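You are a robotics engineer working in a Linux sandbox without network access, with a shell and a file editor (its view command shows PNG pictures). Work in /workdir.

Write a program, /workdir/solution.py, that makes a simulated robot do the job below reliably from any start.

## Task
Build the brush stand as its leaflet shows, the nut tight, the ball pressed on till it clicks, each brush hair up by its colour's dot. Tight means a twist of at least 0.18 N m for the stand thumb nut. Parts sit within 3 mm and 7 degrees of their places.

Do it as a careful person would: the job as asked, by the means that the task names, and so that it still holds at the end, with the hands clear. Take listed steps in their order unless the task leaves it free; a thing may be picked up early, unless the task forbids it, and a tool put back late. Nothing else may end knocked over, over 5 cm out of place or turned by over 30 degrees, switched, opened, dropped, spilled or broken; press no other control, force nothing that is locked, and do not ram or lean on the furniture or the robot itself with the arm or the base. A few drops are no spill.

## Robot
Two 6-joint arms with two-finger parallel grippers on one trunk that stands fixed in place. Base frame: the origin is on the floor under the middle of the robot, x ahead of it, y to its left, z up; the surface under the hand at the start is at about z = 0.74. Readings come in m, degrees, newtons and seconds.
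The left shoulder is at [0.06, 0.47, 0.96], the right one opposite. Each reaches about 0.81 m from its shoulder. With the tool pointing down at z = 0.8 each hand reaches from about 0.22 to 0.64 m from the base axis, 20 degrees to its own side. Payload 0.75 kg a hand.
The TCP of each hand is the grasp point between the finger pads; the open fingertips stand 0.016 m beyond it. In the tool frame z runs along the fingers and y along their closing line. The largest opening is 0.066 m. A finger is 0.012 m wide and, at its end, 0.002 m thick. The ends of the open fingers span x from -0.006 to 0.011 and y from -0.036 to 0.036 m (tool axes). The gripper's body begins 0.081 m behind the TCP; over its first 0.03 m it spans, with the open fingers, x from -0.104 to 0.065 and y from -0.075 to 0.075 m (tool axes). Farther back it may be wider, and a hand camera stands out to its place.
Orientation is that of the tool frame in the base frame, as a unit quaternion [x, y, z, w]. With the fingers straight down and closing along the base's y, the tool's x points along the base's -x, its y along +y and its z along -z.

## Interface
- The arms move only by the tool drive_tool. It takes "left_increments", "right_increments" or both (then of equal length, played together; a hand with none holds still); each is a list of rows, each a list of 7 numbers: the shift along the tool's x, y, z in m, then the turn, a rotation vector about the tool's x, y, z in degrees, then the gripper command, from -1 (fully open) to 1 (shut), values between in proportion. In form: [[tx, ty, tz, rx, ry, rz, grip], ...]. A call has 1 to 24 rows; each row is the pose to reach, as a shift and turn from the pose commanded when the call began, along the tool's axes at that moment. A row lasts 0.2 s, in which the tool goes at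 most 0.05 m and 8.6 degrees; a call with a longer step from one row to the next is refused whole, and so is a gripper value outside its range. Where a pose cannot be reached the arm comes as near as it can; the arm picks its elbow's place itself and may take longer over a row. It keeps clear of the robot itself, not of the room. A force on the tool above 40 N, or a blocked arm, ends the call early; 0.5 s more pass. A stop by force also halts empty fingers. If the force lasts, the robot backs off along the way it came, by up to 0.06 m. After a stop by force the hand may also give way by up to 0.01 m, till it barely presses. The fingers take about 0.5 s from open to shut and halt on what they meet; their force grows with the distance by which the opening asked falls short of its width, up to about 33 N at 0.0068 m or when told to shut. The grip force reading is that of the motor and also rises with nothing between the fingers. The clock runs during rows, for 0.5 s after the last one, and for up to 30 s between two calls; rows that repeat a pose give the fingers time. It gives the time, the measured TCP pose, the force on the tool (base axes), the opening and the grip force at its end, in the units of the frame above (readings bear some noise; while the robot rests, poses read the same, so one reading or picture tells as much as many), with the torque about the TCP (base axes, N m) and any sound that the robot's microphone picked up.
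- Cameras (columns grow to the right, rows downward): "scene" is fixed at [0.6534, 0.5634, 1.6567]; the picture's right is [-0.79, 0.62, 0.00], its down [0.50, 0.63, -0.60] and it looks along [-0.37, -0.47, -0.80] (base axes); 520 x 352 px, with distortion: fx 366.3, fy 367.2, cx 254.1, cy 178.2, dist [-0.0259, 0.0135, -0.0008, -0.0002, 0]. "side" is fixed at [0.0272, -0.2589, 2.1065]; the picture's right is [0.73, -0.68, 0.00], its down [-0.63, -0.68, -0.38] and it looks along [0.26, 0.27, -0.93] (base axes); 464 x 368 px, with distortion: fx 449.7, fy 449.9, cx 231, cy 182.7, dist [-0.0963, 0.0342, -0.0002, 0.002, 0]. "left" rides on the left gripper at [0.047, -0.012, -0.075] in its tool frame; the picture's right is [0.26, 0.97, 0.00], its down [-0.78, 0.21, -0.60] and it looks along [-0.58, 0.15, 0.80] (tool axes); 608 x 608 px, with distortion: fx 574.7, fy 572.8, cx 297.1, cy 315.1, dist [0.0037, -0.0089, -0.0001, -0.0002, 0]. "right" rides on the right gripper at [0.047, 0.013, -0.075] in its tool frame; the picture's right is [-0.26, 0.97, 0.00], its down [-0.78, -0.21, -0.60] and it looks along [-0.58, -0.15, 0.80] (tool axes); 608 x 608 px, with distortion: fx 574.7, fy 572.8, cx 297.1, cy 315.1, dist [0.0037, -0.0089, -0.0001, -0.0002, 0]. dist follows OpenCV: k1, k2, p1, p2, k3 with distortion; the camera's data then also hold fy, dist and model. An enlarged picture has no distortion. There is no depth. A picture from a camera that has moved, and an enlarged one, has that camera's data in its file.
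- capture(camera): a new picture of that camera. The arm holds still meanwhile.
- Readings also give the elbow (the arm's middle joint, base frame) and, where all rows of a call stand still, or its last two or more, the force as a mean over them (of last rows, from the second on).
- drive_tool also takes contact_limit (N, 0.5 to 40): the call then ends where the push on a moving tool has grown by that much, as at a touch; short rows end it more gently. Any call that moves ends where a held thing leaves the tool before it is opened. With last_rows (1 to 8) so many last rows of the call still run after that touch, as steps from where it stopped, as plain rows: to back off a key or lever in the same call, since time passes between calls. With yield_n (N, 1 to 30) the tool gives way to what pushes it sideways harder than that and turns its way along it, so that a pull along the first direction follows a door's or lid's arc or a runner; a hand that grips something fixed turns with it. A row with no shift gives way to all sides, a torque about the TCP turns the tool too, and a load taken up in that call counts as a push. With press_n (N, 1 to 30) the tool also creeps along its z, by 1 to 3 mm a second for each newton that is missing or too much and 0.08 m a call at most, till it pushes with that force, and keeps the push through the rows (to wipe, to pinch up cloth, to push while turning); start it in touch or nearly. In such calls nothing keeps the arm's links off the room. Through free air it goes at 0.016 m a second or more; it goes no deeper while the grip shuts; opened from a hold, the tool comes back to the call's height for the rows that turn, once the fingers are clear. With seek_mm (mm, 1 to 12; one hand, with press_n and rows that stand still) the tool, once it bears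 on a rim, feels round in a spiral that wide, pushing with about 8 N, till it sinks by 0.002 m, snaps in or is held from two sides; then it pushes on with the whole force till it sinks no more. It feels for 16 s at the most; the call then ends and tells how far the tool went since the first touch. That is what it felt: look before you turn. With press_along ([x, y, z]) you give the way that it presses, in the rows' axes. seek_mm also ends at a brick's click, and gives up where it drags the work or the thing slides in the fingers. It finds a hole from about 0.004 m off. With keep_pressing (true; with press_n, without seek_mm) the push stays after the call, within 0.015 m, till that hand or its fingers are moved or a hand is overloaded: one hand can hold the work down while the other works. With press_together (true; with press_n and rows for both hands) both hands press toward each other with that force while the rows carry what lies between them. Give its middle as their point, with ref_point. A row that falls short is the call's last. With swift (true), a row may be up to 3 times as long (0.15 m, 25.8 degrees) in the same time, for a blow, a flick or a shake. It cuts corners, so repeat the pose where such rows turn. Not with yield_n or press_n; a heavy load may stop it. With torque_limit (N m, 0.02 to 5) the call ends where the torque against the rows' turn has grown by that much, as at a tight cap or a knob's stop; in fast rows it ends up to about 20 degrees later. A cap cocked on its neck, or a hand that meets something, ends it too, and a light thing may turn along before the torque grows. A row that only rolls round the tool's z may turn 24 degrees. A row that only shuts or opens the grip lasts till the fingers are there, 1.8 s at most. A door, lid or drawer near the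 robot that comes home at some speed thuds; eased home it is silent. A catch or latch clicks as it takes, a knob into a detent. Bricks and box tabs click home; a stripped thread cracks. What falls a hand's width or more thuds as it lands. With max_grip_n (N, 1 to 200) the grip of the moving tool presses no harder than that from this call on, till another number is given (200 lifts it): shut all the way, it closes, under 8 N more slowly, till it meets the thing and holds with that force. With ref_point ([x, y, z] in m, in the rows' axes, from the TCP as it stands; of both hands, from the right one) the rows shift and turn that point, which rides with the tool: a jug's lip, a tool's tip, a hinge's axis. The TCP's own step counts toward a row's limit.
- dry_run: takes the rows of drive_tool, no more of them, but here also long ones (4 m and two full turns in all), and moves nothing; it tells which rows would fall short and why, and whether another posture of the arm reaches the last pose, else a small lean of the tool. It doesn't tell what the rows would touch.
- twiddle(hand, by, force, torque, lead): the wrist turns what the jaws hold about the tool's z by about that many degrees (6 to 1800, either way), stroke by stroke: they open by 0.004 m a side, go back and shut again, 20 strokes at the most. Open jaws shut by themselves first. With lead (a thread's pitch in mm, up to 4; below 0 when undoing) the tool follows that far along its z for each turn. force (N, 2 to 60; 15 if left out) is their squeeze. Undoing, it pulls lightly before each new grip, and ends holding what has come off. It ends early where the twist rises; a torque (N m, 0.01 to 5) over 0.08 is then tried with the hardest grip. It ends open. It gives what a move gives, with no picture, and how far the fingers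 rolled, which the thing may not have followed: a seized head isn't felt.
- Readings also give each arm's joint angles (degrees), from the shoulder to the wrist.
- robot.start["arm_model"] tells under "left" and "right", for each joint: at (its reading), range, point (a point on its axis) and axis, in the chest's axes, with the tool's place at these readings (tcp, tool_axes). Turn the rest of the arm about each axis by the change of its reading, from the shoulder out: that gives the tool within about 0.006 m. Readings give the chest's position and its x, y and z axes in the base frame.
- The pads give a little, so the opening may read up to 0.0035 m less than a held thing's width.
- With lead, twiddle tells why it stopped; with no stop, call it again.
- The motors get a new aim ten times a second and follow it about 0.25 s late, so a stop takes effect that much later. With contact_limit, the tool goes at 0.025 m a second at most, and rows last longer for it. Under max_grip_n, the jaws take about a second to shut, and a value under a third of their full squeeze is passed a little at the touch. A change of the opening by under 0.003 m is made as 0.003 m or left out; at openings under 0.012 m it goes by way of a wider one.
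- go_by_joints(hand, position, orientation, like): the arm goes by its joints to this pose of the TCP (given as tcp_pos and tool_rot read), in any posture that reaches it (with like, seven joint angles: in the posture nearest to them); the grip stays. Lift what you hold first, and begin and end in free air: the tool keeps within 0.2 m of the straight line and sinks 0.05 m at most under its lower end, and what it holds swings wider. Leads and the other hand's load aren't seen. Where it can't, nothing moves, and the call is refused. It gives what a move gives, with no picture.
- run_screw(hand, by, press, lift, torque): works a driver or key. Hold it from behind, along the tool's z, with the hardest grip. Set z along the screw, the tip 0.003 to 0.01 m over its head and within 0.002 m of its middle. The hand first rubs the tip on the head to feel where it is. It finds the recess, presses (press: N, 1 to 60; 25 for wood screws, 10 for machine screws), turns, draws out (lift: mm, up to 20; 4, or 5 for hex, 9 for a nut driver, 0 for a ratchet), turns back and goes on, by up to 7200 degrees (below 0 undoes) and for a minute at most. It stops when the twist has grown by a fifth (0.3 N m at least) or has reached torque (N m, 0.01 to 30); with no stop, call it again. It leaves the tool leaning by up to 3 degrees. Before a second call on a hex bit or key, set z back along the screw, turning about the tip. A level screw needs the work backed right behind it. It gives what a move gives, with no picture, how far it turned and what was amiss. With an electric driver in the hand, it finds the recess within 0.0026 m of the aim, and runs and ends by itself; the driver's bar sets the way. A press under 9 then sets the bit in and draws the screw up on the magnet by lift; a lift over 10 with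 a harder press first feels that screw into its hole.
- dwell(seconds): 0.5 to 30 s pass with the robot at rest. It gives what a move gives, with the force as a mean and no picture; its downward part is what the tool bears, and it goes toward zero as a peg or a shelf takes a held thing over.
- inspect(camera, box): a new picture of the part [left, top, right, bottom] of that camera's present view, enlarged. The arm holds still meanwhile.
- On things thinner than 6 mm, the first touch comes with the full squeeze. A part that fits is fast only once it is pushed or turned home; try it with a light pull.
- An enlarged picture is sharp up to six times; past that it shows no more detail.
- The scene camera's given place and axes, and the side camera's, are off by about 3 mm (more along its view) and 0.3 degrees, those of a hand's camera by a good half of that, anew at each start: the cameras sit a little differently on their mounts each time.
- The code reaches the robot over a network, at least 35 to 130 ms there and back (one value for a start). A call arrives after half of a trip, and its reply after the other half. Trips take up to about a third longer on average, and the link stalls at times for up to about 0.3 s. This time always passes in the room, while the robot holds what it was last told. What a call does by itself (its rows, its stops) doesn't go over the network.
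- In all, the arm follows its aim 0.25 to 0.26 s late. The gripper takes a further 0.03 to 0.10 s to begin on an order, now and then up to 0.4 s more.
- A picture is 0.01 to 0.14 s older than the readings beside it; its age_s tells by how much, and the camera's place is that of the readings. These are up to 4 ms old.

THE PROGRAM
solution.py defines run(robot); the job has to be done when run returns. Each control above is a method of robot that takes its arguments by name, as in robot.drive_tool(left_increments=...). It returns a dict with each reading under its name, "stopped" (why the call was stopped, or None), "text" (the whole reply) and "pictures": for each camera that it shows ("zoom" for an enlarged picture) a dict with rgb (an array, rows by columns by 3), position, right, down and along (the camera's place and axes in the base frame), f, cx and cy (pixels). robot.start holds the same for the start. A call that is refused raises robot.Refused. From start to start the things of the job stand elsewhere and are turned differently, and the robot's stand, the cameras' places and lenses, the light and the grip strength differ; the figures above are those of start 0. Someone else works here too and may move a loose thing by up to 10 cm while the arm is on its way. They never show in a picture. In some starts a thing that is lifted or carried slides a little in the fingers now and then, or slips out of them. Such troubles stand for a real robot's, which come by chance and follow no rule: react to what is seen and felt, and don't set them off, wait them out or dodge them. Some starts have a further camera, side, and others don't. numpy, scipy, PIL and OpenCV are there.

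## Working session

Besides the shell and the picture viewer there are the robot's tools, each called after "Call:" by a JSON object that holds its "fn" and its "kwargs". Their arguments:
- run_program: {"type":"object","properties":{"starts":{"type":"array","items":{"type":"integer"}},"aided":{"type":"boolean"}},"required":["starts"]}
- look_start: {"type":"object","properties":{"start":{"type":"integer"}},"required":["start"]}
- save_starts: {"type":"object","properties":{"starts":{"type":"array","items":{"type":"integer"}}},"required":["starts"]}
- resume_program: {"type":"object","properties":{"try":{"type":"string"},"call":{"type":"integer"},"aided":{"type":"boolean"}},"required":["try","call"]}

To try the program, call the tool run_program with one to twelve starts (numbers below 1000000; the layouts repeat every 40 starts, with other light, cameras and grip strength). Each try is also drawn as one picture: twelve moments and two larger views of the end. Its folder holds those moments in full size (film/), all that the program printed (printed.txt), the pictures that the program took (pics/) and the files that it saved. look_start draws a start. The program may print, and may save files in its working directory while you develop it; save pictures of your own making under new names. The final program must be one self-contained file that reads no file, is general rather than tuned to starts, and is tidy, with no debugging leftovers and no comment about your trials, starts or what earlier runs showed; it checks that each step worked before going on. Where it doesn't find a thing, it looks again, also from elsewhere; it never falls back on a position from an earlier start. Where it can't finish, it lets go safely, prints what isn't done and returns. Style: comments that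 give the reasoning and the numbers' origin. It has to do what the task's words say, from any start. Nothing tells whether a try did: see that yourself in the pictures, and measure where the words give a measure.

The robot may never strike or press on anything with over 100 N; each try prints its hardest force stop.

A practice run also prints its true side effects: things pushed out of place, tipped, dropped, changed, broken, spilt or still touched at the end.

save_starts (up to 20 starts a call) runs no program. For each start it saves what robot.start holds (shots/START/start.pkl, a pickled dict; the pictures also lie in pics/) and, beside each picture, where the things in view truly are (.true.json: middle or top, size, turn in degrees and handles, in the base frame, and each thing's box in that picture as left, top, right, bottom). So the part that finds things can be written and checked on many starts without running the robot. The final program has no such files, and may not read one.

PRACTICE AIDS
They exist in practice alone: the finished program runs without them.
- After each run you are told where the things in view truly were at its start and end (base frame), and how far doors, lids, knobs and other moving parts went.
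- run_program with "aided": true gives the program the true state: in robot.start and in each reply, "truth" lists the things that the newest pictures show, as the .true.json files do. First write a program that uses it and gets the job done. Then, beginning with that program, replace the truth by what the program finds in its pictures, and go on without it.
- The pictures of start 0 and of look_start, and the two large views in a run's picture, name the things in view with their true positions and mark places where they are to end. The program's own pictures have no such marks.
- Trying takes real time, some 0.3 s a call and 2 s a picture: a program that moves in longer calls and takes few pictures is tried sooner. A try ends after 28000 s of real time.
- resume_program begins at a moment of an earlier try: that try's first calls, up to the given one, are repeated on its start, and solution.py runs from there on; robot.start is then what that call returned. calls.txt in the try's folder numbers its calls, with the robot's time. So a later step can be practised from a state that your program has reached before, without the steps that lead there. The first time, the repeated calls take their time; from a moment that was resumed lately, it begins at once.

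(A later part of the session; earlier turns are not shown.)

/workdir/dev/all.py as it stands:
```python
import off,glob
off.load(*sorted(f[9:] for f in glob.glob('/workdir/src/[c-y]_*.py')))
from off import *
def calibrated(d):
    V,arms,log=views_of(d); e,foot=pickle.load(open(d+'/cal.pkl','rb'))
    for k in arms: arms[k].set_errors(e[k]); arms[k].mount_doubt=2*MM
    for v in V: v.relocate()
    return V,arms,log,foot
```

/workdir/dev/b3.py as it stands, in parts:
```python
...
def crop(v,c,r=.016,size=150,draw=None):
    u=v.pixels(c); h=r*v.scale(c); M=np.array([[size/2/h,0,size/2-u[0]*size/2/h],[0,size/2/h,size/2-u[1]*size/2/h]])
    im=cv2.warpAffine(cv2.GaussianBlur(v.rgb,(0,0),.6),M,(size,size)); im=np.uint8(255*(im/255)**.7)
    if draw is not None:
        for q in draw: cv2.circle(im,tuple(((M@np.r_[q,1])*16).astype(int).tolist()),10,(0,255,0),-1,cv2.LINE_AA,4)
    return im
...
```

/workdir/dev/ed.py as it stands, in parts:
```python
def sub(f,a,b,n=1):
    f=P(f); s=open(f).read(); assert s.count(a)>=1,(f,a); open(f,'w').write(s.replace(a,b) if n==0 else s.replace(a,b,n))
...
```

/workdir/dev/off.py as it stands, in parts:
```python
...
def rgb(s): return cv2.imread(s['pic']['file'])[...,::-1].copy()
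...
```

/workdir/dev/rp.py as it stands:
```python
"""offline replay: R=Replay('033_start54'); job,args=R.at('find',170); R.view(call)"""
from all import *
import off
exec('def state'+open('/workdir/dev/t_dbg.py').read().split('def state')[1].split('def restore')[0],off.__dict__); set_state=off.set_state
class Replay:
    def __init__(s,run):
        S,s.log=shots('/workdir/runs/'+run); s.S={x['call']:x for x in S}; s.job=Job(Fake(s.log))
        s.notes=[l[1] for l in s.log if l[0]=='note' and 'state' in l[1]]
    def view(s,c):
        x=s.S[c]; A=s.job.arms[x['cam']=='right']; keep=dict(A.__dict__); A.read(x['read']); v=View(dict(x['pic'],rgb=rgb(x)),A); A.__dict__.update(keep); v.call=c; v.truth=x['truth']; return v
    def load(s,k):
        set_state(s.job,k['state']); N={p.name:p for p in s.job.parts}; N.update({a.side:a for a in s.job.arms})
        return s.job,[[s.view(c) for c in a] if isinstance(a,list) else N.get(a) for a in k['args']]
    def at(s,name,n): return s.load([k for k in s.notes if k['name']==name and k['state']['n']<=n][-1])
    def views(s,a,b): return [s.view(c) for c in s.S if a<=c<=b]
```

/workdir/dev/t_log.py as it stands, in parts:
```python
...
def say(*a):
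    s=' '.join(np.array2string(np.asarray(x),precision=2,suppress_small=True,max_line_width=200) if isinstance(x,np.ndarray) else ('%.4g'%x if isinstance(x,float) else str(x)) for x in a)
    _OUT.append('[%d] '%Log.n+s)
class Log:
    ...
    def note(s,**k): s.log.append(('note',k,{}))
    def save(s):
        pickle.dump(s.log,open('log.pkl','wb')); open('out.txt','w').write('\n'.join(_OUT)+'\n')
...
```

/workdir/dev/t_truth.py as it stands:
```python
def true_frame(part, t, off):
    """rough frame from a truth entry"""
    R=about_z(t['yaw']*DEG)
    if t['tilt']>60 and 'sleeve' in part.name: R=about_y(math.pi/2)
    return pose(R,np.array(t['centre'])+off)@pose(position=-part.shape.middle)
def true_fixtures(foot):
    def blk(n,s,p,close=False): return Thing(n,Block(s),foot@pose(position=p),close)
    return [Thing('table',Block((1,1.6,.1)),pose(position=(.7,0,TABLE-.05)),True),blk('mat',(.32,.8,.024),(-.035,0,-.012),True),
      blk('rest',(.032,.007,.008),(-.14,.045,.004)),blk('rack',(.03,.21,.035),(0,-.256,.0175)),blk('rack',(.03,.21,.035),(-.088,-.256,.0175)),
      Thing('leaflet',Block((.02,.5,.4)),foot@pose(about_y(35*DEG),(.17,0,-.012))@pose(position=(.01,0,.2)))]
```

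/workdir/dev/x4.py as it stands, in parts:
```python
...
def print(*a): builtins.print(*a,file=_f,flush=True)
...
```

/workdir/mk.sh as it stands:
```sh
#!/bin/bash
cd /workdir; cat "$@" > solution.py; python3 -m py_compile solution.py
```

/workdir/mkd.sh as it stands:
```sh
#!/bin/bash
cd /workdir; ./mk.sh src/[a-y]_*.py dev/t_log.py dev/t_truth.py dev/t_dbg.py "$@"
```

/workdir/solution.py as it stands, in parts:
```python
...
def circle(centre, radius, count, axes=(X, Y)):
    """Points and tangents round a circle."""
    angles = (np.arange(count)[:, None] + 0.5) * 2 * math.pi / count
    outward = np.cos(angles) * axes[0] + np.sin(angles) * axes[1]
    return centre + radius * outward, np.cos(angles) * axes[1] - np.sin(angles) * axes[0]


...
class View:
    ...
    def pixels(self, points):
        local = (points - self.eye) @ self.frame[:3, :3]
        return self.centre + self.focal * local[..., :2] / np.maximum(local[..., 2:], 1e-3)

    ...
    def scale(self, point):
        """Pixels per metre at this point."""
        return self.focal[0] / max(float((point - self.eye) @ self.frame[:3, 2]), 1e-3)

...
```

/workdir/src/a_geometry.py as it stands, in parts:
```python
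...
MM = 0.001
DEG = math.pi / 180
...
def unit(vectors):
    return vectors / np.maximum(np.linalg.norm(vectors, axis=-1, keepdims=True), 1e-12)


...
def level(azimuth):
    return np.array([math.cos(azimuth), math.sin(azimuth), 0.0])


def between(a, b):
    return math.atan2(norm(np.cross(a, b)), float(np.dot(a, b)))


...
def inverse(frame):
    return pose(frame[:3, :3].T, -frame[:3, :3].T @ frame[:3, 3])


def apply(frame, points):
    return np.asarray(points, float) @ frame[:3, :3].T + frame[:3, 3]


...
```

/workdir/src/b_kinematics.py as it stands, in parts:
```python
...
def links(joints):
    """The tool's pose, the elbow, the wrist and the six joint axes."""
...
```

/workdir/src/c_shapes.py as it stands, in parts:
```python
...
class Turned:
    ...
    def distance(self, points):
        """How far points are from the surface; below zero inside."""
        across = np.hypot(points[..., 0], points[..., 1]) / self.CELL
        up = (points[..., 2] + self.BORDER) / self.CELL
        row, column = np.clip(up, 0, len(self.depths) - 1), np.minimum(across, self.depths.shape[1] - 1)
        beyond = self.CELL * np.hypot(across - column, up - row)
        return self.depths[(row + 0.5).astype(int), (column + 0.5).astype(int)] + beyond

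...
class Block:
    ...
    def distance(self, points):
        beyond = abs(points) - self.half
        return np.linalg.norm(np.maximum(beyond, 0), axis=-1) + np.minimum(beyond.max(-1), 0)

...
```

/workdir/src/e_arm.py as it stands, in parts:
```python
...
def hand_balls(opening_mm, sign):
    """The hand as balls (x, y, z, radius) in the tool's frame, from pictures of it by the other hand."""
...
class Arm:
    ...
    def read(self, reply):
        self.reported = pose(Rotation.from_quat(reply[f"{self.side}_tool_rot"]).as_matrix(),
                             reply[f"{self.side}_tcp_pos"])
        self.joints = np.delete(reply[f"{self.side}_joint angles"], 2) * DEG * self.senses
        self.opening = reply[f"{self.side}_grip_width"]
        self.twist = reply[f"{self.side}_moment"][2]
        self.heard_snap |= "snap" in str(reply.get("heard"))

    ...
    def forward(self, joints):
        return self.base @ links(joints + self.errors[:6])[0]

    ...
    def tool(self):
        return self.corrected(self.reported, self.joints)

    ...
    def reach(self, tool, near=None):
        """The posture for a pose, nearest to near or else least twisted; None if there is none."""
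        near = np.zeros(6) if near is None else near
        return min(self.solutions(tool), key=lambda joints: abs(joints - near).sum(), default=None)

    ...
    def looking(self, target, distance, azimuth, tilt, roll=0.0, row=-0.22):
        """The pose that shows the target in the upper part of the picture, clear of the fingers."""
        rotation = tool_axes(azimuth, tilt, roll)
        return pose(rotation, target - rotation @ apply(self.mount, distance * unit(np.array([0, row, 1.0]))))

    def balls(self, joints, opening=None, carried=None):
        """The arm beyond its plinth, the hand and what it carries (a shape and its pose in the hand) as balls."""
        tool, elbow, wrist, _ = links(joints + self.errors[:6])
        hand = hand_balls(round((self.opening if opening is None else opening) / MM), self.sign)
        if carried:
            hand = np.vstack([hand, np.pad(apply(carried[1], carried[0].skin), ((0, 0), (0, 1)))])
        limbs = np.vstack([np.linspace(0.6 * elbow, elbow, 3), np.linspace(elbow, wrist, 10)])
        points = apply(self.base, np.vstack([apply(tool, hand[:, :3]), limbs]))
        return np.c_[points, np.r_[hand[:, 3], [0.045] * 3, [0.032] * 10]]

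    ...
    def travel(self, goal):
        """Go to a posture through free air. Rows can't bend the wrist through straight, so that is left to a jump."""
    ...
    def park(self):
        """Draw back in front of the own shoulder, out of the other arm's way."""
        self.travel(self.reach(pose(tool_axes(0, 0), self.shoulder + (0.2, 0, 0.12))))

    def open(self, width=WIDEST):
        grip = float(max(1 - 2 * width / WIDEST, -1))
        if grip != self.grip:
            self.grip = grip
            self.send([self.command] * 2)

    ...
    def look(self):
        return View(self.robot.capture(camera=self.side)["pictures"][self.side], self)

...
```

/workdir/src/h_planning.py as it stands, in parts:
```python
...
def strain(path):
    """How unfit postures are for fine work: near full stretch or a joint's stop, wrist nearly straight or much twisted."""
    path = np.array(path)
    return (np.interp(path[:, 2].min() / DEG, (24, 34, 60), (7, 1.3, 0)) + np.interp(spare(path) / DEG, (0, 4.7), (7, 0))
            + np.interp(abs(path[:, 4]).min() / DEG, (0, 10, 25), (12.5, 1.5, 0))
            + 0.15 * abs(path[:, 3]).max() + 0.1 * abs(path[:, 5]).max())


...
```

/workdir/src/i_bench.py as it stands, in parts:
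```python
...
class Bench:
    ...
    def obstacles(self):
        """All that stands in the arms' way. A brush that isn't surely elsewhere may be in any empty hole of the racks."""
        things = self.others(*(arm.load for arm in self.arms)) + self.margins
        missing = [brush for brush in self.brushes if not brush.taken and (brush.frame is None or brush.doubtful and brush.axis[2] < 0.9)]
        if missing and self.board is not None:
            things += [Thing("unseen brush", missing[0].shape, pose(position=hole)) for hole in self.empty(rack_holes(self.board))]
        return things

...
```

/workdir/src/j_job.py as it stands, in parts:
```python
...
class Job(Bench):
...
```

View /tmp/m.png

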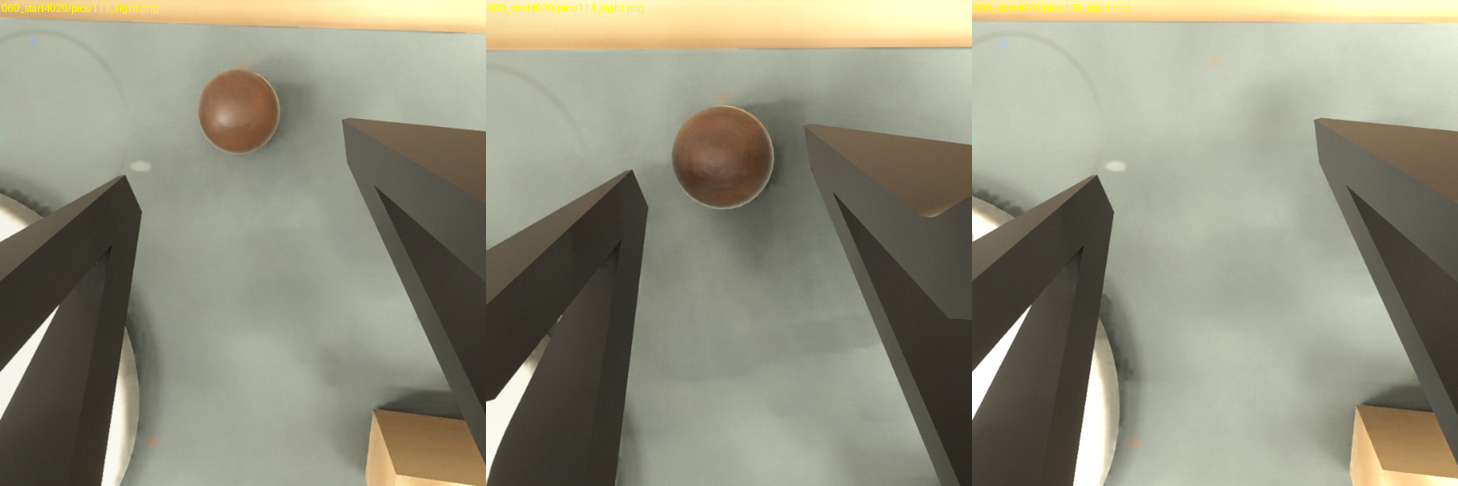

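```bash
cd /workdir; cat > /tmp/a.py <<'E'
from rp import *
import sys
np.set_printoptions(precision=1,suppress=True,linewidth=200)
R=Replay(sys.argv[1]); a,b=int(sys.argv[2]),int(sys.argv[3])
job,args=R.at('measure',int(sys.argv[4]))
A=job.arms[1]
for l in R.log:
    if l[0]=='note': continue
    r=l[2]
    if a<=r['call']<=b and 'right_tool_rot' in r:
        A.read(r)
        balls=A.balls(A.joints)
        g=[]
        for t in job.obstacles():
            d=t.shape.distance(apply(inverse(t.frame),balls[:,:3]))-balls[:,3]
            k=d.argmin(); g.append((round(float(d[k])/MM,1),t.name,int(k-len(balls)) if k>=len(balls)-13 else (apply(inverse(A.tool),balls[k,:3])/MM).round().tolist()))
        print(r['call'],l[0],A.joints/DEG,A.tool[:3,3]/MM,'F',r['right_wrist_force'],r['right_moment'],'op',round(A.opening/MM),sorted(g)[:3])
E
./py /tmp/a.py 060_start4020 86 116 92; cat runs/060_start4025/out.txt | tail -12;  cat runs/060_start3014/out.txt | tail -12
```

```text
86 drive_tool [ 35.2  26.4  69.3   3.9  68.7 -19.1] [ 492.7 -154.9  979.8] F [3.0, 1.3, 2.7] [-0.09, 0.29, 0.0] op 48 [(20.4, 'red brush', [8.0, -24.0, 16.0]), (42.1, 'purple brush', [-3.0, 24.0, 16.0]), (54.2, 'white brush', [11.0, -30.0, 5.0])]
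87 drive_tool [  40.9   43.6   43.7  -10.8   67.5 -118.5] [562.9 -88.1 970.6] F [-14.3, -13.6, -3.1] [-0.09, 0.33, -0.07] op 48 [(40.4, 'purple brush', [-11.0, 35.0, -11.0]), (52.9, 'plinth', -13), (61.4, 'red brush', [-17.0, 41.0, -31.0])]
88 drive_tool [  43.3   57.2   50.2  -18.8   45.  -144.4] [577.2 -55.6 810.5] F [2.9, 2.4, 3.5] [-0.16, 0.3, -0.13] op 48 [(5.0, 'green brush', [-90.0, 0.0, -112.0]), (5.6, 'purple brush', [0.0, 0.0, -150.0]), (31.9, 'red brush', [-11.0, 64.0, -86.0])]
90 drive_tool [  43.3   57.4   50.2  -18.8   45.  -144.6] [576.7 -56.2 807.8] F [-5.7, -7.3, 2.5] [0.21, -0.02, 0.01] op 38 [(4.6, 'green brush', [-89.0, 0.0, -112.0]), (5.0, 'purple brush', [0.0, 0.0, -150.0]), (31.8, 'red brush', [-10.0, 64.0, -86.0])]
91 drive_tool [  43.1   65.3   39.5  -19.4   48.5 -142.7] [592.1 -50.9 782.3] F [-17.4, -16.2, 3.2] [0.18, -0.27, 0.15] op 38 [(9.5, 'ball', [2.0, -19.0, 16.0]), (10.0, 'purple brush', [-0.0, 0.0, -180.0]), (10.9, 'green brush', -3)]
93 drive_tool [  43.3   69.3   30.9  -19.4   51.8 -141.6] [601.9 -42.7 786.4] F [-15.9, -14.8, 8.1] [0.34, -0.13, 0.12] op 38 [(4.9, 'ball', [-3.0, 18.0, 15.0]), (11.6, 'green brush', -4), (15.4, 'purple brush', -2)]
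94 dwell [  43.3   69.4   30.9  -19.4   51.8 -141.6] [601.9 -42.6 786.4] F [-15.2, -15.4, 8.2] [0.31, -0.1, 0.1] op 38 [(4.1, 'ball', [-3.0, 19.0, 16.0]), (10.7, 'green brush', -4), (15.1, 'black brush', -5)]
95 dwell [  43.3   69.4   30.9  -19.4   51.8 -141.6] [601.9 -42.6 786.3] F [-15.6, -14.6, 8.3] [0.36, -0.13, 0.09] op 38 [(4.1, 'ball', [-3.0, 19.0, 16.0]), (10.7, 'green brush', -4), (15.1, 'black brush', -5)]
96 drive_tool [  44.    59.4   46.5  -21.1   48.3 -138.9] [579.2 -55.  806.9] F [18.5, 18.9, -5.1] [-0.15, 0.3, -0.13] op 38 [(9.8, 'purple brush', [-11.0, 48.0, -86.0]), (11.1, 'green brush', [-90.0, -0.0, -112.0]), (30.3, 'ball', [-3.0, -19.0, 16.0])]
97 drive_tool [  44.    59.3   46.5  -21.1   48.6 -138.9] [578.6 -55.8 806.5] F [0.9, 0.7, -6.4] [0.23, -0.16, 0.13] op 66 [(9.5, 'purple brush', [-11.0, 48.0, -87.0]), (10.7, 'green brush', [-90.0, -0.0, -112.0]), (31.4, 'red brush', [-11.0, 64.0, -87.0])]
98 drive_tool [  22.7   59.8   33.8   25.4   74.6 -105.4] [ 609.7 -155.9  865.3] F [-4.8, -1.7, 1.6] [-0.03, -0.34, -0.15] op 66 [(27.2, 'white brush', [-11.0, 64.0, -86.0]), (43.8, 'red brush', [-24.0, 58.0, -55.0]), (47.5, 'plinth', -13)]
99 drive_tool [ 18.2  65.7  34.2  41.6  74.8 -89.1] [ 610.3 -159.8  830.3] F [5.3, 1.3, 2.9] [-0.2, 0.22, 0.24] op 66 [(30.4, 'white brush', [-10.0, 64.0, -86.0]), (42.8, 'yellow brush', -4), (46.7, 'red brush', [-10.0, 64.0, -86.0])]
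101 drive_tool [ 47.1  32.8  57.1 -15.1  64.9  26.6] [ 502.6  -72.  1003.7] F [13.8, 15.2, 2.8] [-0.09, 0.32, -0.02] op 66 [(50.3, 'purple brush', [8.0, -35.0, 16.0]), (67.1, 'plinth', -13), (77.7, 'red brush', [9.0, -36.0, 13.0])]
102 drive_tool [ 63.4  48.2  64.4 -48.1  58.7  92.5] [442.8  -7.7 853.4] F [-6.2, -15.2, 1.0] [0.21, -0.07, 0.2] op 66 [(39.1, 'green brush', [-11.0, -64.0, -86.0]), (48.4, 'plinth', -13), (50.0, 'foot', [-2.0, 36.0, 16.0])]
104 drive_tool [ 35.3  25.5  70.1   3.8  69.1 -18.8] [ 488.6 -156.7  983.1] F [-12.2, -8.6, -4.2] [0.0, -0.26, -0.02] op 66 [(27.0, 'red brush', [9.0, -33.0, 16.0]), (50.4, 'white brush', [11.0, -38.0, 9.0]), (51.2, 'green brush', [10.0, 37.0, 13.0])]
106 drive_tool [ 35.3  25.6  69.9   3.7  69.2 -18.7] [ 489.1 -156.8  983.5] F [-12.3, -8.7, -3.5] [0.3, -0.19, -0.06] op 48 [(24.1, 'red brush', [9.0, -24.0, 16.0]), (47.4, 'purple brush', [-3.0, 24.0, 16.0]), (53.8, 'white brush', [11.0, -29.0, 9.0])]
107 drive_tool [39.4 38.9 53.  85.5 10.3  6.9] [ 607.    15.6 1137.8] F [-8.4, -7.2, 3.9] [0.05, 0.04, 0.36] op 48 [(58.4, 'plinth', -13), (139.5, 'purple brush', [-11.0, -65.0, -86.0]), (164.3, 'red brush', [-11.0, -65.0, -86.0])]
108 go_by_joints [39.5 38.9 53.3 85.7 -9.5  6.4] [ 649.8  -35.4 1138.2] F [-1.5, -1.5, -0.4] [-0.07, -0.05, 0.31] op 48 [(58.4, 'plinth', -13), (139.9, 'purple brush', [-11.0, -64.0, -86.0]), (156.1, 'red brush', [-11.0, -64.0, -86.0])]
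109 drive_tool [ 43.7  52.6  45.7 162.2 -56.4  34.8] [576.3 -55.1 879. ] F [2.4, 2.2, 4.1] [-0.12, 0.29, -0.11] op 48 [(7.5, 'green brush', [-90.0, 0.0, -112.0]), (14.0, 'purple brush', [-11.0, 48.0, -86.0]), (35.2, 'red brush', [-11.0, 64.0, -86.0])]
110 drive_tool [ 43.7  57.8  49.1 160.4 -48.2  37.6] [576.4 -53.7 809.5] F [2.8, 2.3, 3.2] [-0.15, 0.3, -0.16] op 48 [(6.4, 'green brush', [-90.0, 1.0, -112.0]), (8.6, 'purple brush', [0.0, 0.0, -115.0]), (31.8, 'red brush', [-11.0, 64.0, -86.0])]
112 dwell [ 43.7  57.8  49.1 160.4 -48.2  37.6] [576.4 -53.7 809.5] F [3.1, 2.4, 3.9] [-0.17, 0.28, -0.13] op 48 [(6.4, 'green brush', [-90.0, 1.0, -112.0]), (8.6, 'purple brush', [0.0, 0.0, -115.0]), (31.8, 'red brush', [-11.0, 64.0, -86.0])]
113 dwell [ 43.7  57.8  49.1 160.4 -48.2  37.6] [576.4 -53.7 809.5] F [2.2, 2.2, 3.6] [-0.16, 0.29, -0.12] op 48 [(6.4, 'green brush', [-90.0, 1.0, -112.0]), (8.6, 'purple brush', [0.0, 0.0, -115.0]), (31.8, 'red brush', [-11.0, 64.0, -86.0])]
114 drive_tool [ 43.7  57.8  49.1 160.4 -48.2  37.6] [576.4 -53.7 809.5] F [3.1, 3.4, 3.6] [-0.16, 0.32, -0.11] op 48 [(6.4, 'green brush', [-90.0, 1.0, -112.0]), (8.6, 'purple brush', [0.0, 0.0, -115.0]), (31.8, 'red brush', [-11.0, 64.0, -86.0])]
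115 drive_tool [ 44.2  51.5  56.4 159.9 -47.2  38. ] [562.3 -60.3 836. ] F [-12.1, -12.2, 0.9] [0.15, -0.2, 0.1] op 48 [(-8.3, 'green brush', [-90.0, 0.0, -112.0]), (-4.0, 'purple brush', [-11.0, 32.0, -86.0]), (18.7, 'red brush', [-11.0, 64.0, -86.0])]
[77] FIND cpu 30 missing [] []
[77] survey [565.13  61.5 ]
[77] PLAN long sleeve left slant 55   strain 6.5 0.3 crowd 3.6 0.0  cpu 1
[77] PLAN guide disc left slant 35   strain 0.2 0.0 crowd 0.0 0.1  cpu 0
[77] PLAN washer left slant 35   strain 0.3 0.0 crowd 0.0 1.6  cpu 1
[77] PLAN thumb nut left slant 35   strain 0.2 0.0 crowd 0.0 0.1  cpu 0
[77] PLAN LAST RESORT ball right askew 0.01 strain 0.7 crowd 3.0 cpu 25
[86]  confirm ball True 0.75 lean 0 at [-42, -184, 11] cpu 5
[86] NO PLAN ball cpu 36
[77] FIND cpu 29 missing [] []
[77] survey [569.59  53.56]
[77] PLAN long sleeve left slant 35   strain 0.0 0.0 crowd 0.0 0.3  cpu 0
[77] PLAN guide disc left slant 35   strain 0.2 0.1 crowd 0.0 0.3  cpu 0
[77] PLAN washer left slant 35   strain 0.3 0.0 crowd 0.0 1.7  cpu 1
[77] PLAN thumb nut left slant 35   strain 0.3 0.0 crowd 0.0 0.2  cpu 0
[77] PLAN ball left slant 35   strain 0.4 0.1 crowd 0.0 0.9  cpu 1
```

```bash
cd /workdir; python3 - <<'E'
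from PIL import Image
ims=[Image.open('runs/060_start4020/film/'+f) for f in ('09_203s.png','11_282s.png')]
print(ims[0].size)
w,h=ims[0].size
cr=[im.crop((int(.42*w),int(.35*h),int(.85*w),h)) for im in ims]
cr=[c.resize((c.width*3,c.height*3),Image.LANCZOS) for c in cr]
o=Image.new('RGB',(cr[0].width*2,cr[0].height)); o.paste(cr[0],(0,0)); o.paste(cr[1],(cr[0].width,0)); o.save('/tmp/m.png')
E
```

```text
(640, 400)
```

View /tmp/m.png

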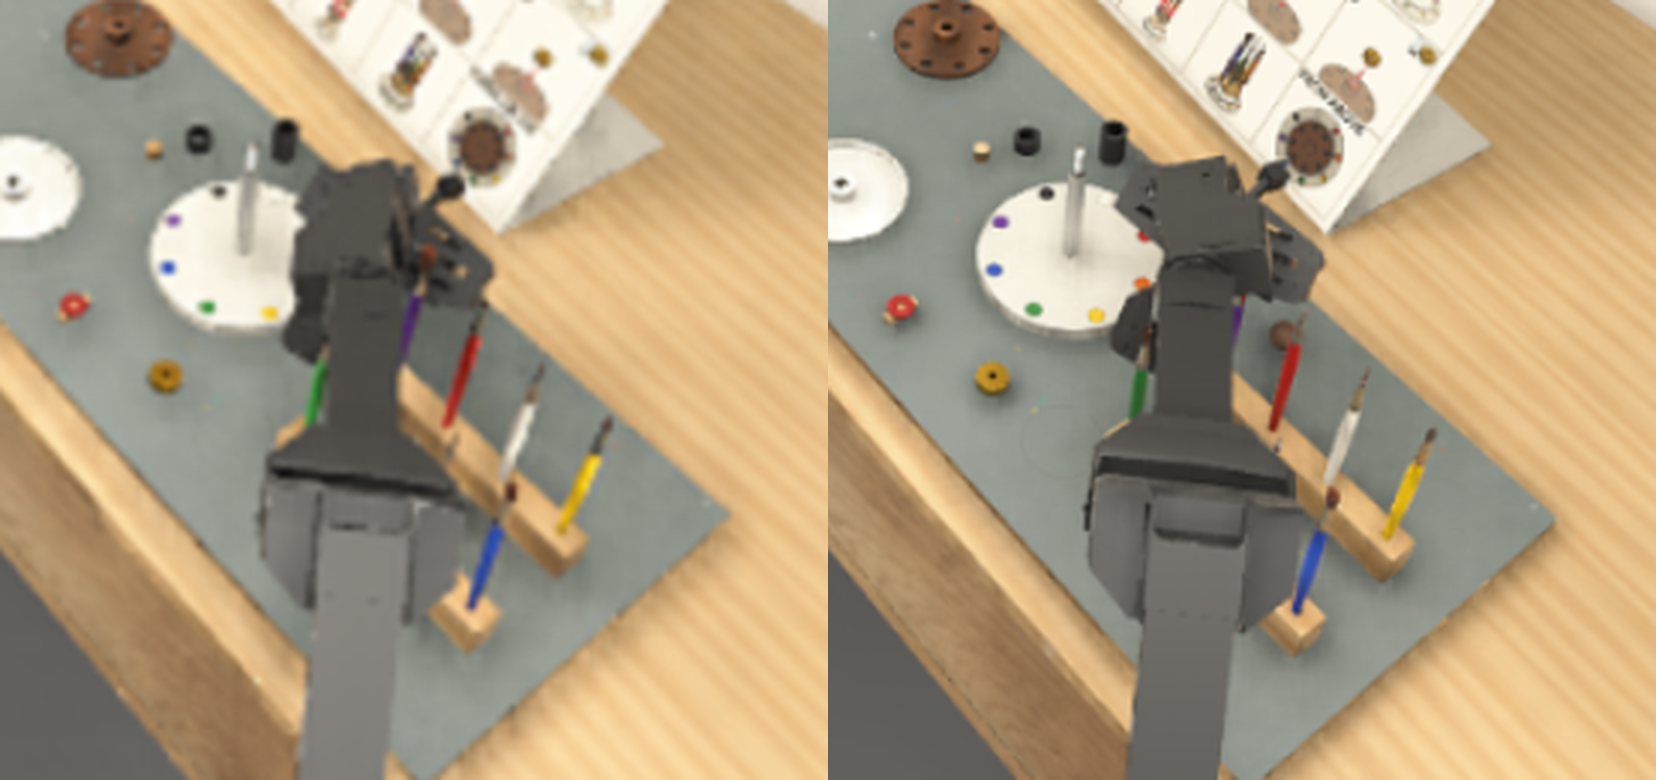

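```bash
cd /workdir; ls dev; cat dev/all.py; sed -n 1,60p src/d_vision.py; cat > dev/armpic.py <<'E'
def main(robot):
    job=Job(robot); L,R=job.arms
    L.park(); R.park()
    for k,j in enumerate(([20,5,70,0,50,0],[20,5,70,90,40,90])):
        R.travel(np.array(j)*DEG)
        tool,elbow,wrist,_=links(R.joints)
        for f in (0.3,0.95):
            target=R.shoulder+elbow+f*(wrist-elbow)
            best=None
            for d,az,tilt in itertools.product((0.35,0.4,0.45,0.5),(-70,-75,-80,-65,-85),(45,40,50)):
                q=L.reach(L.looking(target,d,az*DEG,tilt*DEG,0,row=-0.25))
                if q is not None and strain([q])<5: best=q; break
            say(k,f,d,az,tilt,best is not None)
            if best is not None:
                L.travel(best); R.read(robot.dwell(seconds=0.5)); v=L.look()
                robot.note(shot=Log.n,joints=R.joints)
E
./mkd.sh dev/armpic.py
```

```text
all.py
an.py
b1.py
b2.py
b3.py
ballh.py
br1.py
c1.py
c2.py
cal1.py
cal2.py
cal3.py
cal4.py
cal5.py
cases.py
d1.py
d2.py
dev3.py
dev4.py
dev5.py
dims.py
drop.py
drop2.py
dry.py
dry2.py
ed.py
ex1.py
ex2.py
f1.py
f2.py
f3.py
f4.py
foot.py
fr1.py
fr2.py
fr3.py
full.py
g1.py
g2.py
j.py
k1.py
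lay.pkl
lay.py
m1.py
mc.py
mc2.py
mc3.py
mem1.py
mem2.py
np1.py
nutset.py
off.py
p1.py
res.py
rp.py
short.py
t1.py
t10.py
t11.py
t12.py
t13.py
t14.py
t2.py
t3.py
t4.py
t5.py
t6.py
t7.py
t8.py
t9.py
t_arm0.py
t_arm0b.py
t_dbg.py
t_foot.py
t_log.py
t_truth.py
tab.py
wt.py
x1.py
x2.py
x3.py
x4.py
x5.py
x6.py
x7.py
x_base.py
x_kin.py
import off,glob
off.load(*sorted(f[9:] for f in glob.glob('/workdir/src/[c-y]_*.py')))
from off import *
def calibrated(d):
    V,arms,log=views_of(d); e,foot=pickle.load(open(d+'/cal.pkl','rb'))
    for k in arms: arms[k].set_errors(e[k]); arms[k].mount_doubt=2*MM
    for v in V: v.relocate()
    return V,arms,log,foot
# ---------------------------------------------------------------------------
# Pictures, and fitting shapes to their edges
# ---------------------------------------------------------------------------

def camera_pose(picture):
    axes = np.c_[picture["right"], picture["down"], picture["along"]]
    return pose(Rotation.from_matrix(axes).as_matrix(), picture["position"])


def finger_corners(opening, sense, height):
    """The corners of one finger's cross-section at this height along the tool's z.

    The tip is centred 2.7 mm off the TCP and the finger flares by 0.3 mm per
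    mm behind it, as its outline in the hand cameras shows.
    """
    back = FINGER_TIP - height
    half = 5.6 * MM + 0.3 * back
    inner, outer = opening / 2 + 0.02 * back, opening / 2 + 2.7 * MM + 0.31 * back
    return np.array([(FINGER_MIDDLE + x, sense * y, height)
                     for x, y in ((-half, inner), (half, inner), (half, outer), (-half, outer))])


class View:
    """A hand camera's picture with its calibrated pose.

    The lens distorts by about a tenth of a pixel, so it is taken as a pinhole.
    """

    def __init__(self, picture, arm):
        self.rgb = np.ascontiguousarray(picture["rgb"], np.uint8)
        self.focal = np.array([picture["f"], picture.get("fy") or picture["f"]])
        self.centre = np.array([picture["cx"], picture["cy"]])
        self.arm, self.joints, self.opening = arm, arm.joints, arm.opening
        self.reported = camera_pose(picture) @ inverse(arm.mount)
        self.grains, self.paints = {}, None
        self.relocate()

    def relocate(self):
        """Take up the arm's latest calibration and blank out its fingers."""
        self.frame = self.arm.corrected(self.reported, self.joints) @ self.arm.true_mount
        self.eye = self.frame[:3, 3]
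        self.free = np.zeros(self.rgb.shape[:2], np.uint8)
        self.free[4:-4, 4:-4] = 1
        self.blank_fingers(self.frame @ inverse(self.arm.true_mount), self.opening)

    def blank_fingers(self, tool, opening):
        band = int(2 * self.arm.mount_doubt * self.scale(tool[:3, 3])) + 1
        for sense in (-1, 1):
            corners = np.vstack([finger_corners(opening, sense, z) for z in (FINGER_TIP, -55 * MM)])
            hull = cv2.convexHull(self.pixels(apply(tool, corners)).astype(np.int32))
            cv2.fillPoly(self.free, [hull], 0)
            cv2.polylines(self.free, [hull], True, 0, min(band, 100))

    def pixels(self, points):
        local = (points - self.eye) @ self.frame[:3, :3]
        return self.centre + self.focal * local[..., :2] / np.maximum(local[..., 2:], 1e-3)

    def rays(self, pixels):
        flat = (np.asarray(pixels, float) - self.centre) / self.focal
        return unit(np.concatenate([flat, np.ones_like(flat[..., :1])], -1) @ self.frame[:3, :3].T)
```

Call:
{"fn": "run_program", "kwargs": {"starts": [0]}}

```text
start 0: the program ran to its end; ended at 20 s after 7 calls; force stops 0; side effects: none; picture: runs/061_start0/film.png
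truly, at the start (base frame, m): brush stand foot middle [0.472, 0.039, 0.825], turned -89.0 degrees; drip dish middle [0.373, 0.189, 0.76], turned 91.0 degrees; short sleeve middle [0.62, 0.163, 0.752], turned 92.0 degrees; socket disc middle [0.31, 0.404, 0.763], turned -130.0 degrees; long sleeve middle [0.587, 0.251, 0.769], turned -87.0 degrees; guide disc middle [0.467, 0.333, 0.761], turned 151.0 degrees; fibre washer middle [0.331, 0.082, 0.761], turned -89.0 degrees; red-handled brush middle [0.477, -0.187, 0.847], turned -89.0 degrees; orange-handled brush middle [0.388, -0.247, 0.847], turned -89.0 degrees; yellow-handled brush middle [0.476, -0.3, 0.847], turned -89.0 degrees; green-handled brush middle [0.386, -0.135, 0.847], turned -89.0 degrees; blue-handled brush middle [0.388, -0.299, 0.847], turned -89.0 degrees; purple-handled brush middle [0.476, -0.134, 0.847], turned -89.0 degrees; black-handled brush middle [0.387, -0.191, 0.847], turned -89.0 degrees; white-handled brush middle [0.475, -0.244, 0.847], turned -89.0 degrees; stand thumb nut middle [0.332, 0.017, 0.759], turned -89.0 degrees
truly, at the end (base frame, m): brush stand foot middle [0.472, 0.039, 0.825], turned -89.0 degrees; drip dish middle [0.373, 0.189, 0.76], turned 91.0 degrees; short sleeve middle [0.62, 0.163, 0.752], turned 92.0 degrees; socket disc middle [0.31, 0.404, 0.763], turned -130.0 degrees; long sleeve middle [0.587, 0.251, 0.769], turned -87.0 degrees; guide disc middle [0.467, 0.333, 0.761], turned 151.0 degrees; fibre washer middle [0.331, 0.082, 0.761], turned -89.0 degrees; red-handled brush middle [0.477, -0.187, 0.847], turned -89.0 degrees; orange-handled brush middle [0.388, -0.247, 0.847], turned -89.0 degrees; yellow-handled brush middle [0.476, -0.3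, 0.847], turned -89.0 degrees; green-handled brush middle [0.386, -0.135, 0.847], turned -89.0 degrees; blue-handled brush middle [0.388, -0.299, 0.847], turned -89.0 degrees; purple-handled brush middle [0.476, -0.134, 0.847], turned -89.0 degrees; black-handled brush middle [0.387, -0.191, 0.847], turned -89.0 degrees; white-handled brush middle [0.475, -0.244, 0.847], turned -89.0 degrees; stand thumb nut middle [0.332, 0.017, 0.759], turned -89.0 degrees
```

```bash
cd /workdir; cp solution_v2.py solution.py; cat runs/061_*/out.txt; ls runs/061_*/pics
```

```text
[5] 0 0.3 0.5 -85 50 False
[5] 0 0.95 0.5 -85 50 False
[7] 1 0.3 0.5 -85 50 False
[7] 1 0.95 0.5 -85 50 False
000_left.json
000_left.png
000_right.json
000_right.png
000_scene.json
000_scene.png
000_side.json
000_side.png
```

```bash
cd /workdir; cat > dev/armpic.py <<'E'
def views_for(L,R,joints):
    tool,elbow,wrist,_=links(joints); out=[]
    for f in (0.35,1.0):
        target=R.shoulder+elbow+f*(wrist-elbow)
        opts=[]
        for d,az,tilt in itertools.product((0.3,0.35,0.4,0.45,0.5,0.55,0.6),range(-90,-30,5),range(20,70,5)):
            T=L.looking(target,d,az*DEG,tilt*DEG,0,row=-0.25)
            q=L.reach(T)
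            if q is not None and strain([q])<6:
                dirn=unit(target-(T@L.mount)[:3,3]); side=level(joints[0]-90*DEG)
                opts.append((between(dirn,side)/DEG+30*d,d,q))
        if opts: out.append(min(opts,key=first))
    return out
POSES=([25,15,85,0,35,0],[25,15,85,90,35,90],[25,15,85,170,-35,0])
def main(robot):
    job=Job(robot); L,R=job.arms
    L.park(); R.park()
    for k,j in enumerate(POSES):
        R.travel(np.array(j)*DEG)
        for c,d,q in views_for(L,R,R.joints):
            L.travel(q); R.read(robot.dwell(seconds=0.5)); v=L.look()
            robot.note(shot=Log.n,joints=R.joints)
E
cat > /tmp/b.py <<'E'
from rp import *
R=Replay('060_start4020'); L,Rr=R.job.arms
exec(open('dev/armpic.py').read())
for j in POSES:
    print(Rr.forward(np.array(j)*DEG)[:3,3],[(round(c),d,(q/DEG).round()) for c,d,q in views_for(L,Rr,np.array(j)*DEG)])
E
./py /tmp/b.py
```

```text
[ 0.5782 -0.2283  1.0411] [(13, 0.35, array([-84.,  19.,  51.,  17.,  47., -18.])), (12, 0.3, array([-59.,  24.,  50., -15.,  42.,  16.]))]
[ 0.5479 -0.1161  1.1539] [(13, 0.35, array([-84.,  19.,  51.,  17.,  47., -18.])), (12, 0.3, array([-59.,  24.,  50., -15.,  42.,  16.]))]
[ 0.5869 -0.2462  1.0428] [(13, 0.35, array([-84.,  19.,  51.,  17.,  47., -18.])), (12, 0.3, array([-59.,  24.,  50., -15.,  42.,  16.]))]
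```

```bash
cd /workdir; ./mkd.sh dev/armpic.py
```

```text
(no output)
```

Call:
{"fn": "run_program", "kwargs": {"starts": [0], "aided": true}}

```text
start 0: the program ran to its end; ended at 53 s after 29 calls; force stops 0; side effects: none; picture: runs/062_start0/film.png
truly, at the start (base frame, m): brush stand foot middle [0.472, 0.039, 0.825], turned -89.0 degrees; drip dish middle [0.373, 0.189, 0.76], turned 91.0 degrees; short sleeve middle [0.62, 0.163, 0.752], turned 92.0 degrees; socket disc middle [0.31, 0.404, 0.763], turned -130.0 degrees; long sleeve middle [0.587, 0.251, 0.769], turned -87.0 degrees; guide disc middle [0.467, 0.333, 0.761], turned 151.0 degrees; fibre washer middle [0.331, 0.082, 0.761], turned -89.0 degrees; red-handled brush middle [0.477, -0.187, 0.847], turned -89.0 degrees; orange-handled brush middle [0.388, -0.247, 0.847], turned -89.0 degrees; yellow-handled brush middle [0.476, -0.3, 0.847], turned -89.0 degrees; green-handled brush middle [0.386, -0.135, 0.847], turned -89.0 degrees; blue-handled brush middle [0.388, -0.299, 0.847], turned -89.0 degrees; purple-handled brush middle [0.476, -0.134, 0.847], turned -89.0 degrees; black-handled brush middle [0.387, -0.191, 0.847], turned -89.0 degrees; white-handled brush middle [0.475, -0.244, 0.847], turned -89.0 degrees; stand thumb nut middle [0.332, 0.017, 0.759], turned -89.0 degrees
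truly, at the end (base frame, m): brush stand foot middle [0.472, 0.039, 0.825], turned -89.0 degrees; drip dish middle [0.373, 0.189, 0.76], turned 91.0 degrees; short sleeve middle [0.62, 0.163, 0.752], turned 92.0 degrees; socket disc middle [0.31, 0.404, 0.763], turned -130.0 degrees; long sleeve middle [0.587, 0.251, 0.769], turned -87.0 degrees; guide disc middle [0.467, 0.333, 0.761], turned 151.0 degrees; fibre washer middle [0.331, 0.082, 0.761], turned -89.0 degrees; red-handled brush middle [0.477, -0.187, 0.847], turned -89.0 degrees; orange-handled brush middle [0.388, -0.247, 0.847], turned -89.0 degrees; yellow-handled brush middle [0.476, -0.3, 0.847], turned -89.0 degrees; green-handled brush middle [0.386, -0.135, 0.847], turned -89.0 degrees; blue-handled brush middle [0.388, -0.299, 0.847], turned -89.0 degrees; purple-handled brush middle [0.476, -0.134, 0.847], turned -89.0 degrees; black-handled brush middle [0.387, -0.191, 0.847], turned -89.0 degrees; white-handled brush middle [0.475, -0.244, 0.847], turned -89.0 degrees; stand thumb nut middle [0.332, 0.017, 0.759], turned -89.0 degrees
```

```bash
cd /workdir; cp solution_v2.py solution.py; cat runs/062_*/out.txt; cat > /tmp/b.py <<'E'
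from rp import *
R=Replay('062_start0'); L,A=R.job.arms
ims=[]
for l in R.log:
    if l[0]=='note' and 'shot' in l[1]:
        v=R.view(l[1]['shot']); im=v.rgb.copy(); im=(255*(im/255.)**0.6).astype(np.uint8)
        for b in A.balls(l[1]['joints']):
            p=v.pixels(b[:3]); r=b[3]*v.scale(b[:3])
            if b[3]>0.02: cv2.circle(im,tuple(p.round().astype(int).tolist()),int(r),(255,0,0),1)
        ims.append(im)
while len(ims)<6: ims.append(0*ims[0])
cv2.imwrite('/tmp/m.png',np.vstack([np.hstack(ims[0::2]),np.hstack(ims[1::2])])[...,::-1])
E
./py /tmp/b.py
```

```text
(no output)
```

View /tmp/m.png

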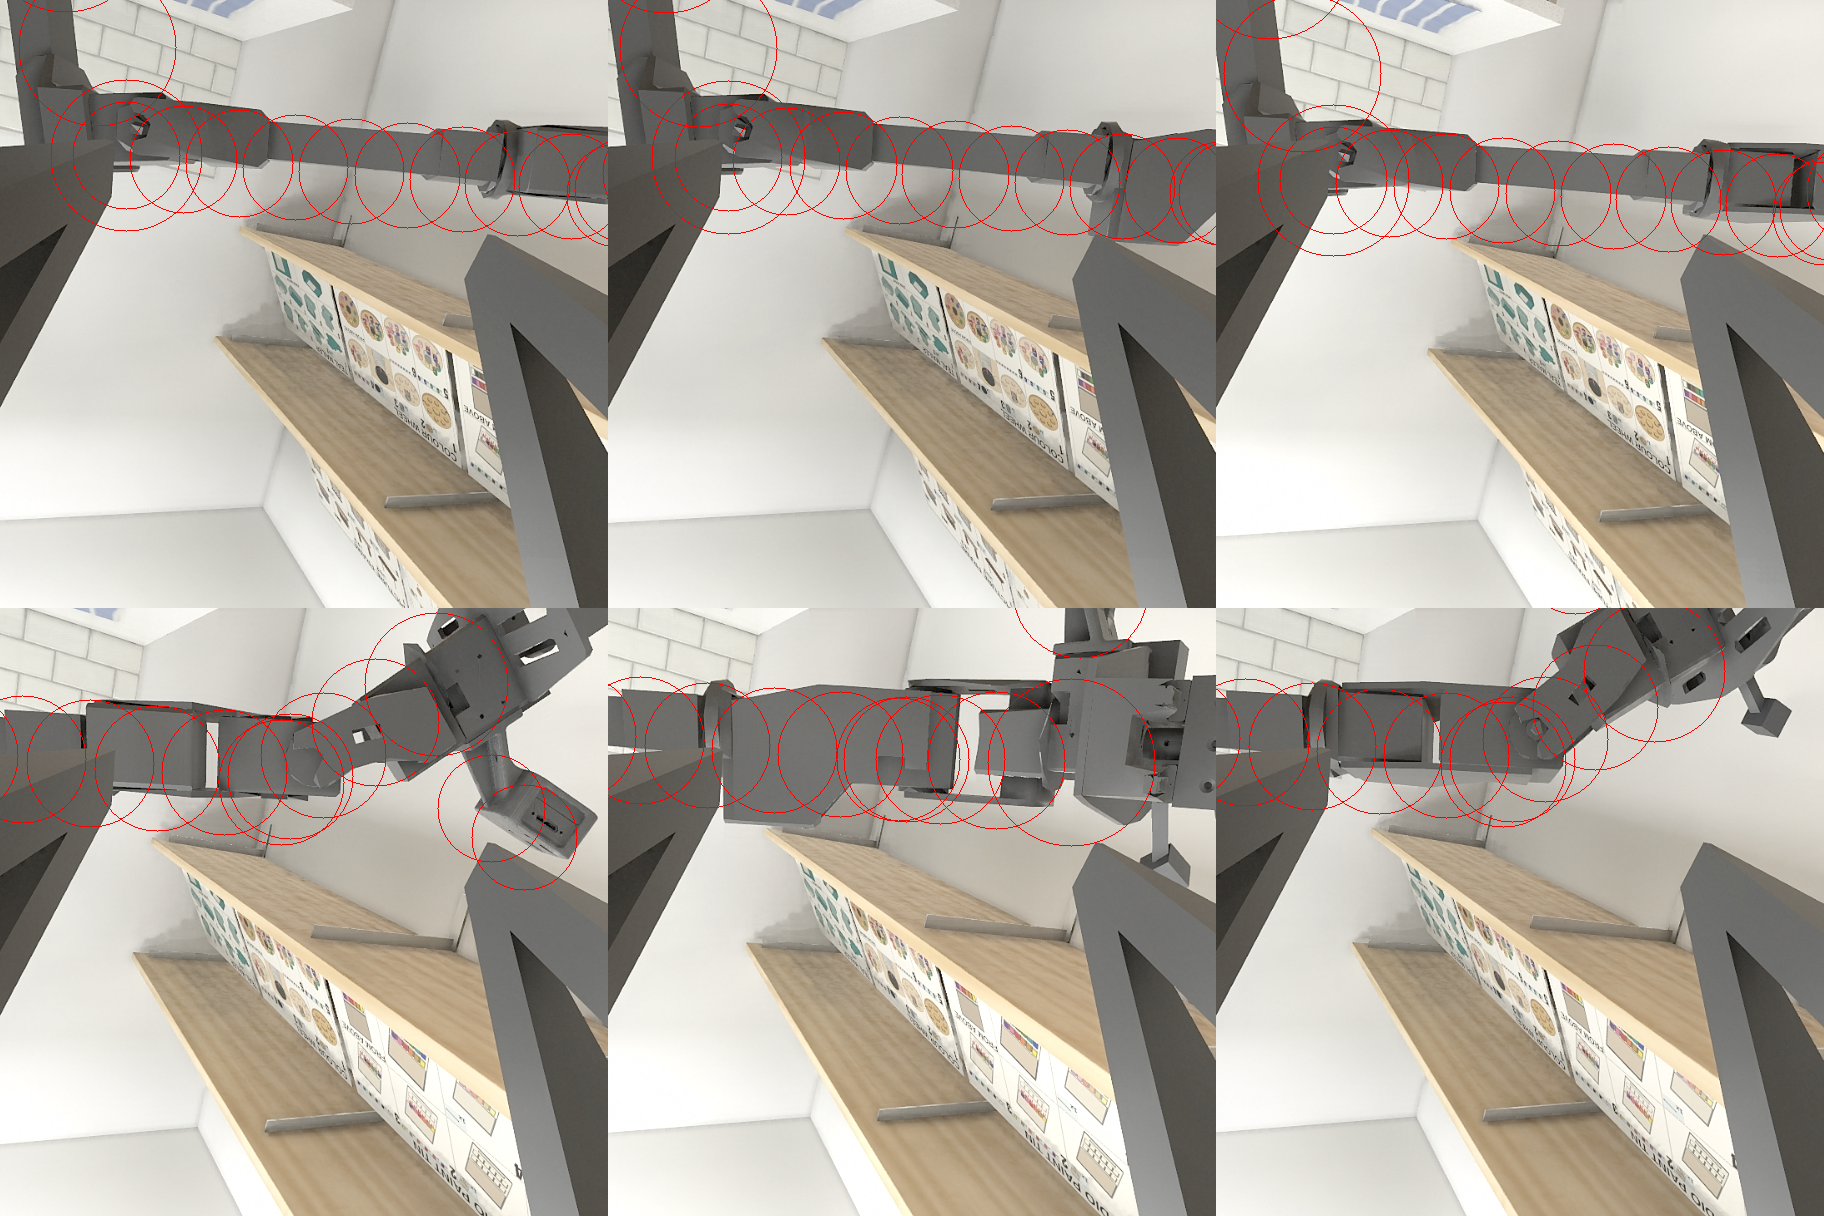

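```bash
cd /workdir; cat dev/ed.py; cat > /tmp/e.py <<'E'
from ed import *
sub('e','''        tool, elbow, wrist, _ = links(joints + self.errors[:6])
        hand = hand_balls(''','''        tool, elbow, wrist, axes = links(joints + self.errors[:6])
        hand = hand_balls(''')
sub('e','''        limbs = np.vstack([np.linspace(0.6 * elbow, elbow, 3), np.linspace(elbow, wrist, 10)])
''','''        # The motor that rolls the forearm stands 49 mm out to one side, from 50 to 100 mm before the wrist.
        motor = wrist - np.outer((60 * MM, 90 * MM), axes[3]) - 29 * MM * self.sign * axes[4]
        limbs = np.vstack([np.linspace(0.6 * elbow, elbow, 3), np.linspace(elbow, wrist, 10), motor])
''')
sub('e','[0.045] * 3, [0.032] * 10]]','[0.045] * 3, [0.032] * 12]]')
E
./py /tmp/e.py
cat > dev/armpic.py <<'E'
def views_for(L,R,joints):
    tool,elbow,wrist,_=links(joints); out=[]
    for f in (0.8,):
        target=R.shoulder+elbow+f*(wrist-elbow)
        opts=[]
        for d,az,tilt in itertools.product((0.3,0.35,0.4,0.45,0.5,0.55,0.6),range(-90,-30,5),range(20,70,5)):
            T=L.looking(target,d,L.sign*az*DEG,tilt*DEG,0,row=-0.3)
            q=L.reach(T)
            if q is not None and strain([q])<6:
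                dirn=unit(target-(T@L.mount)[:3,3]); side=level(joints[0]-L.sign*90*DEG)
                opts.append((between(dirn,side)/DEG+30*d,d,q))
        if opts: out.append(min(opts,key=first))
    return out
POSES=([25,15,85,0,35,0],[25,15,85,90,35,90],[25,15,85,-90,35,0])
def main(robot):
    job=Job(robot)
    for L,R in (job.arms,job.arms[::-1]):
        R.park(); L.park()
        for k,j in enumerate(POSES):
            R.travel(np.array(j)*DEG*R.senses)
            for c,d,q in views_for(L,R,R.joints):
                L.travel(q); R.read(robot.dwell(seconds=0.5)); v=L.look()
                robot.note(shot=Log.n,joints=R.joints,side=R.side)
        L.park()
E
./mkd.sh dev/armpic.py
```

```text
def sub(f,a,b,n=1):
    f=P(f); s=open(f).read(); assert s.count(a)>=1,(f,a); open(f,'w').write(s.replace(a,b) if n==0 else s.replace(a,b,n))
def cut(f,a,b,new):
    f=P(f); s=open(f).read(); i=s.index(a); j=s.index(b,i+1) if b else len(s); open(f,'w').write(s[:i]+new+s[j:])
def P(f):
    import glob
    return glob.glob('/workdir/src/%s_*.py'%f)[0] if len(f)==1 else '/workdir/'+f
```

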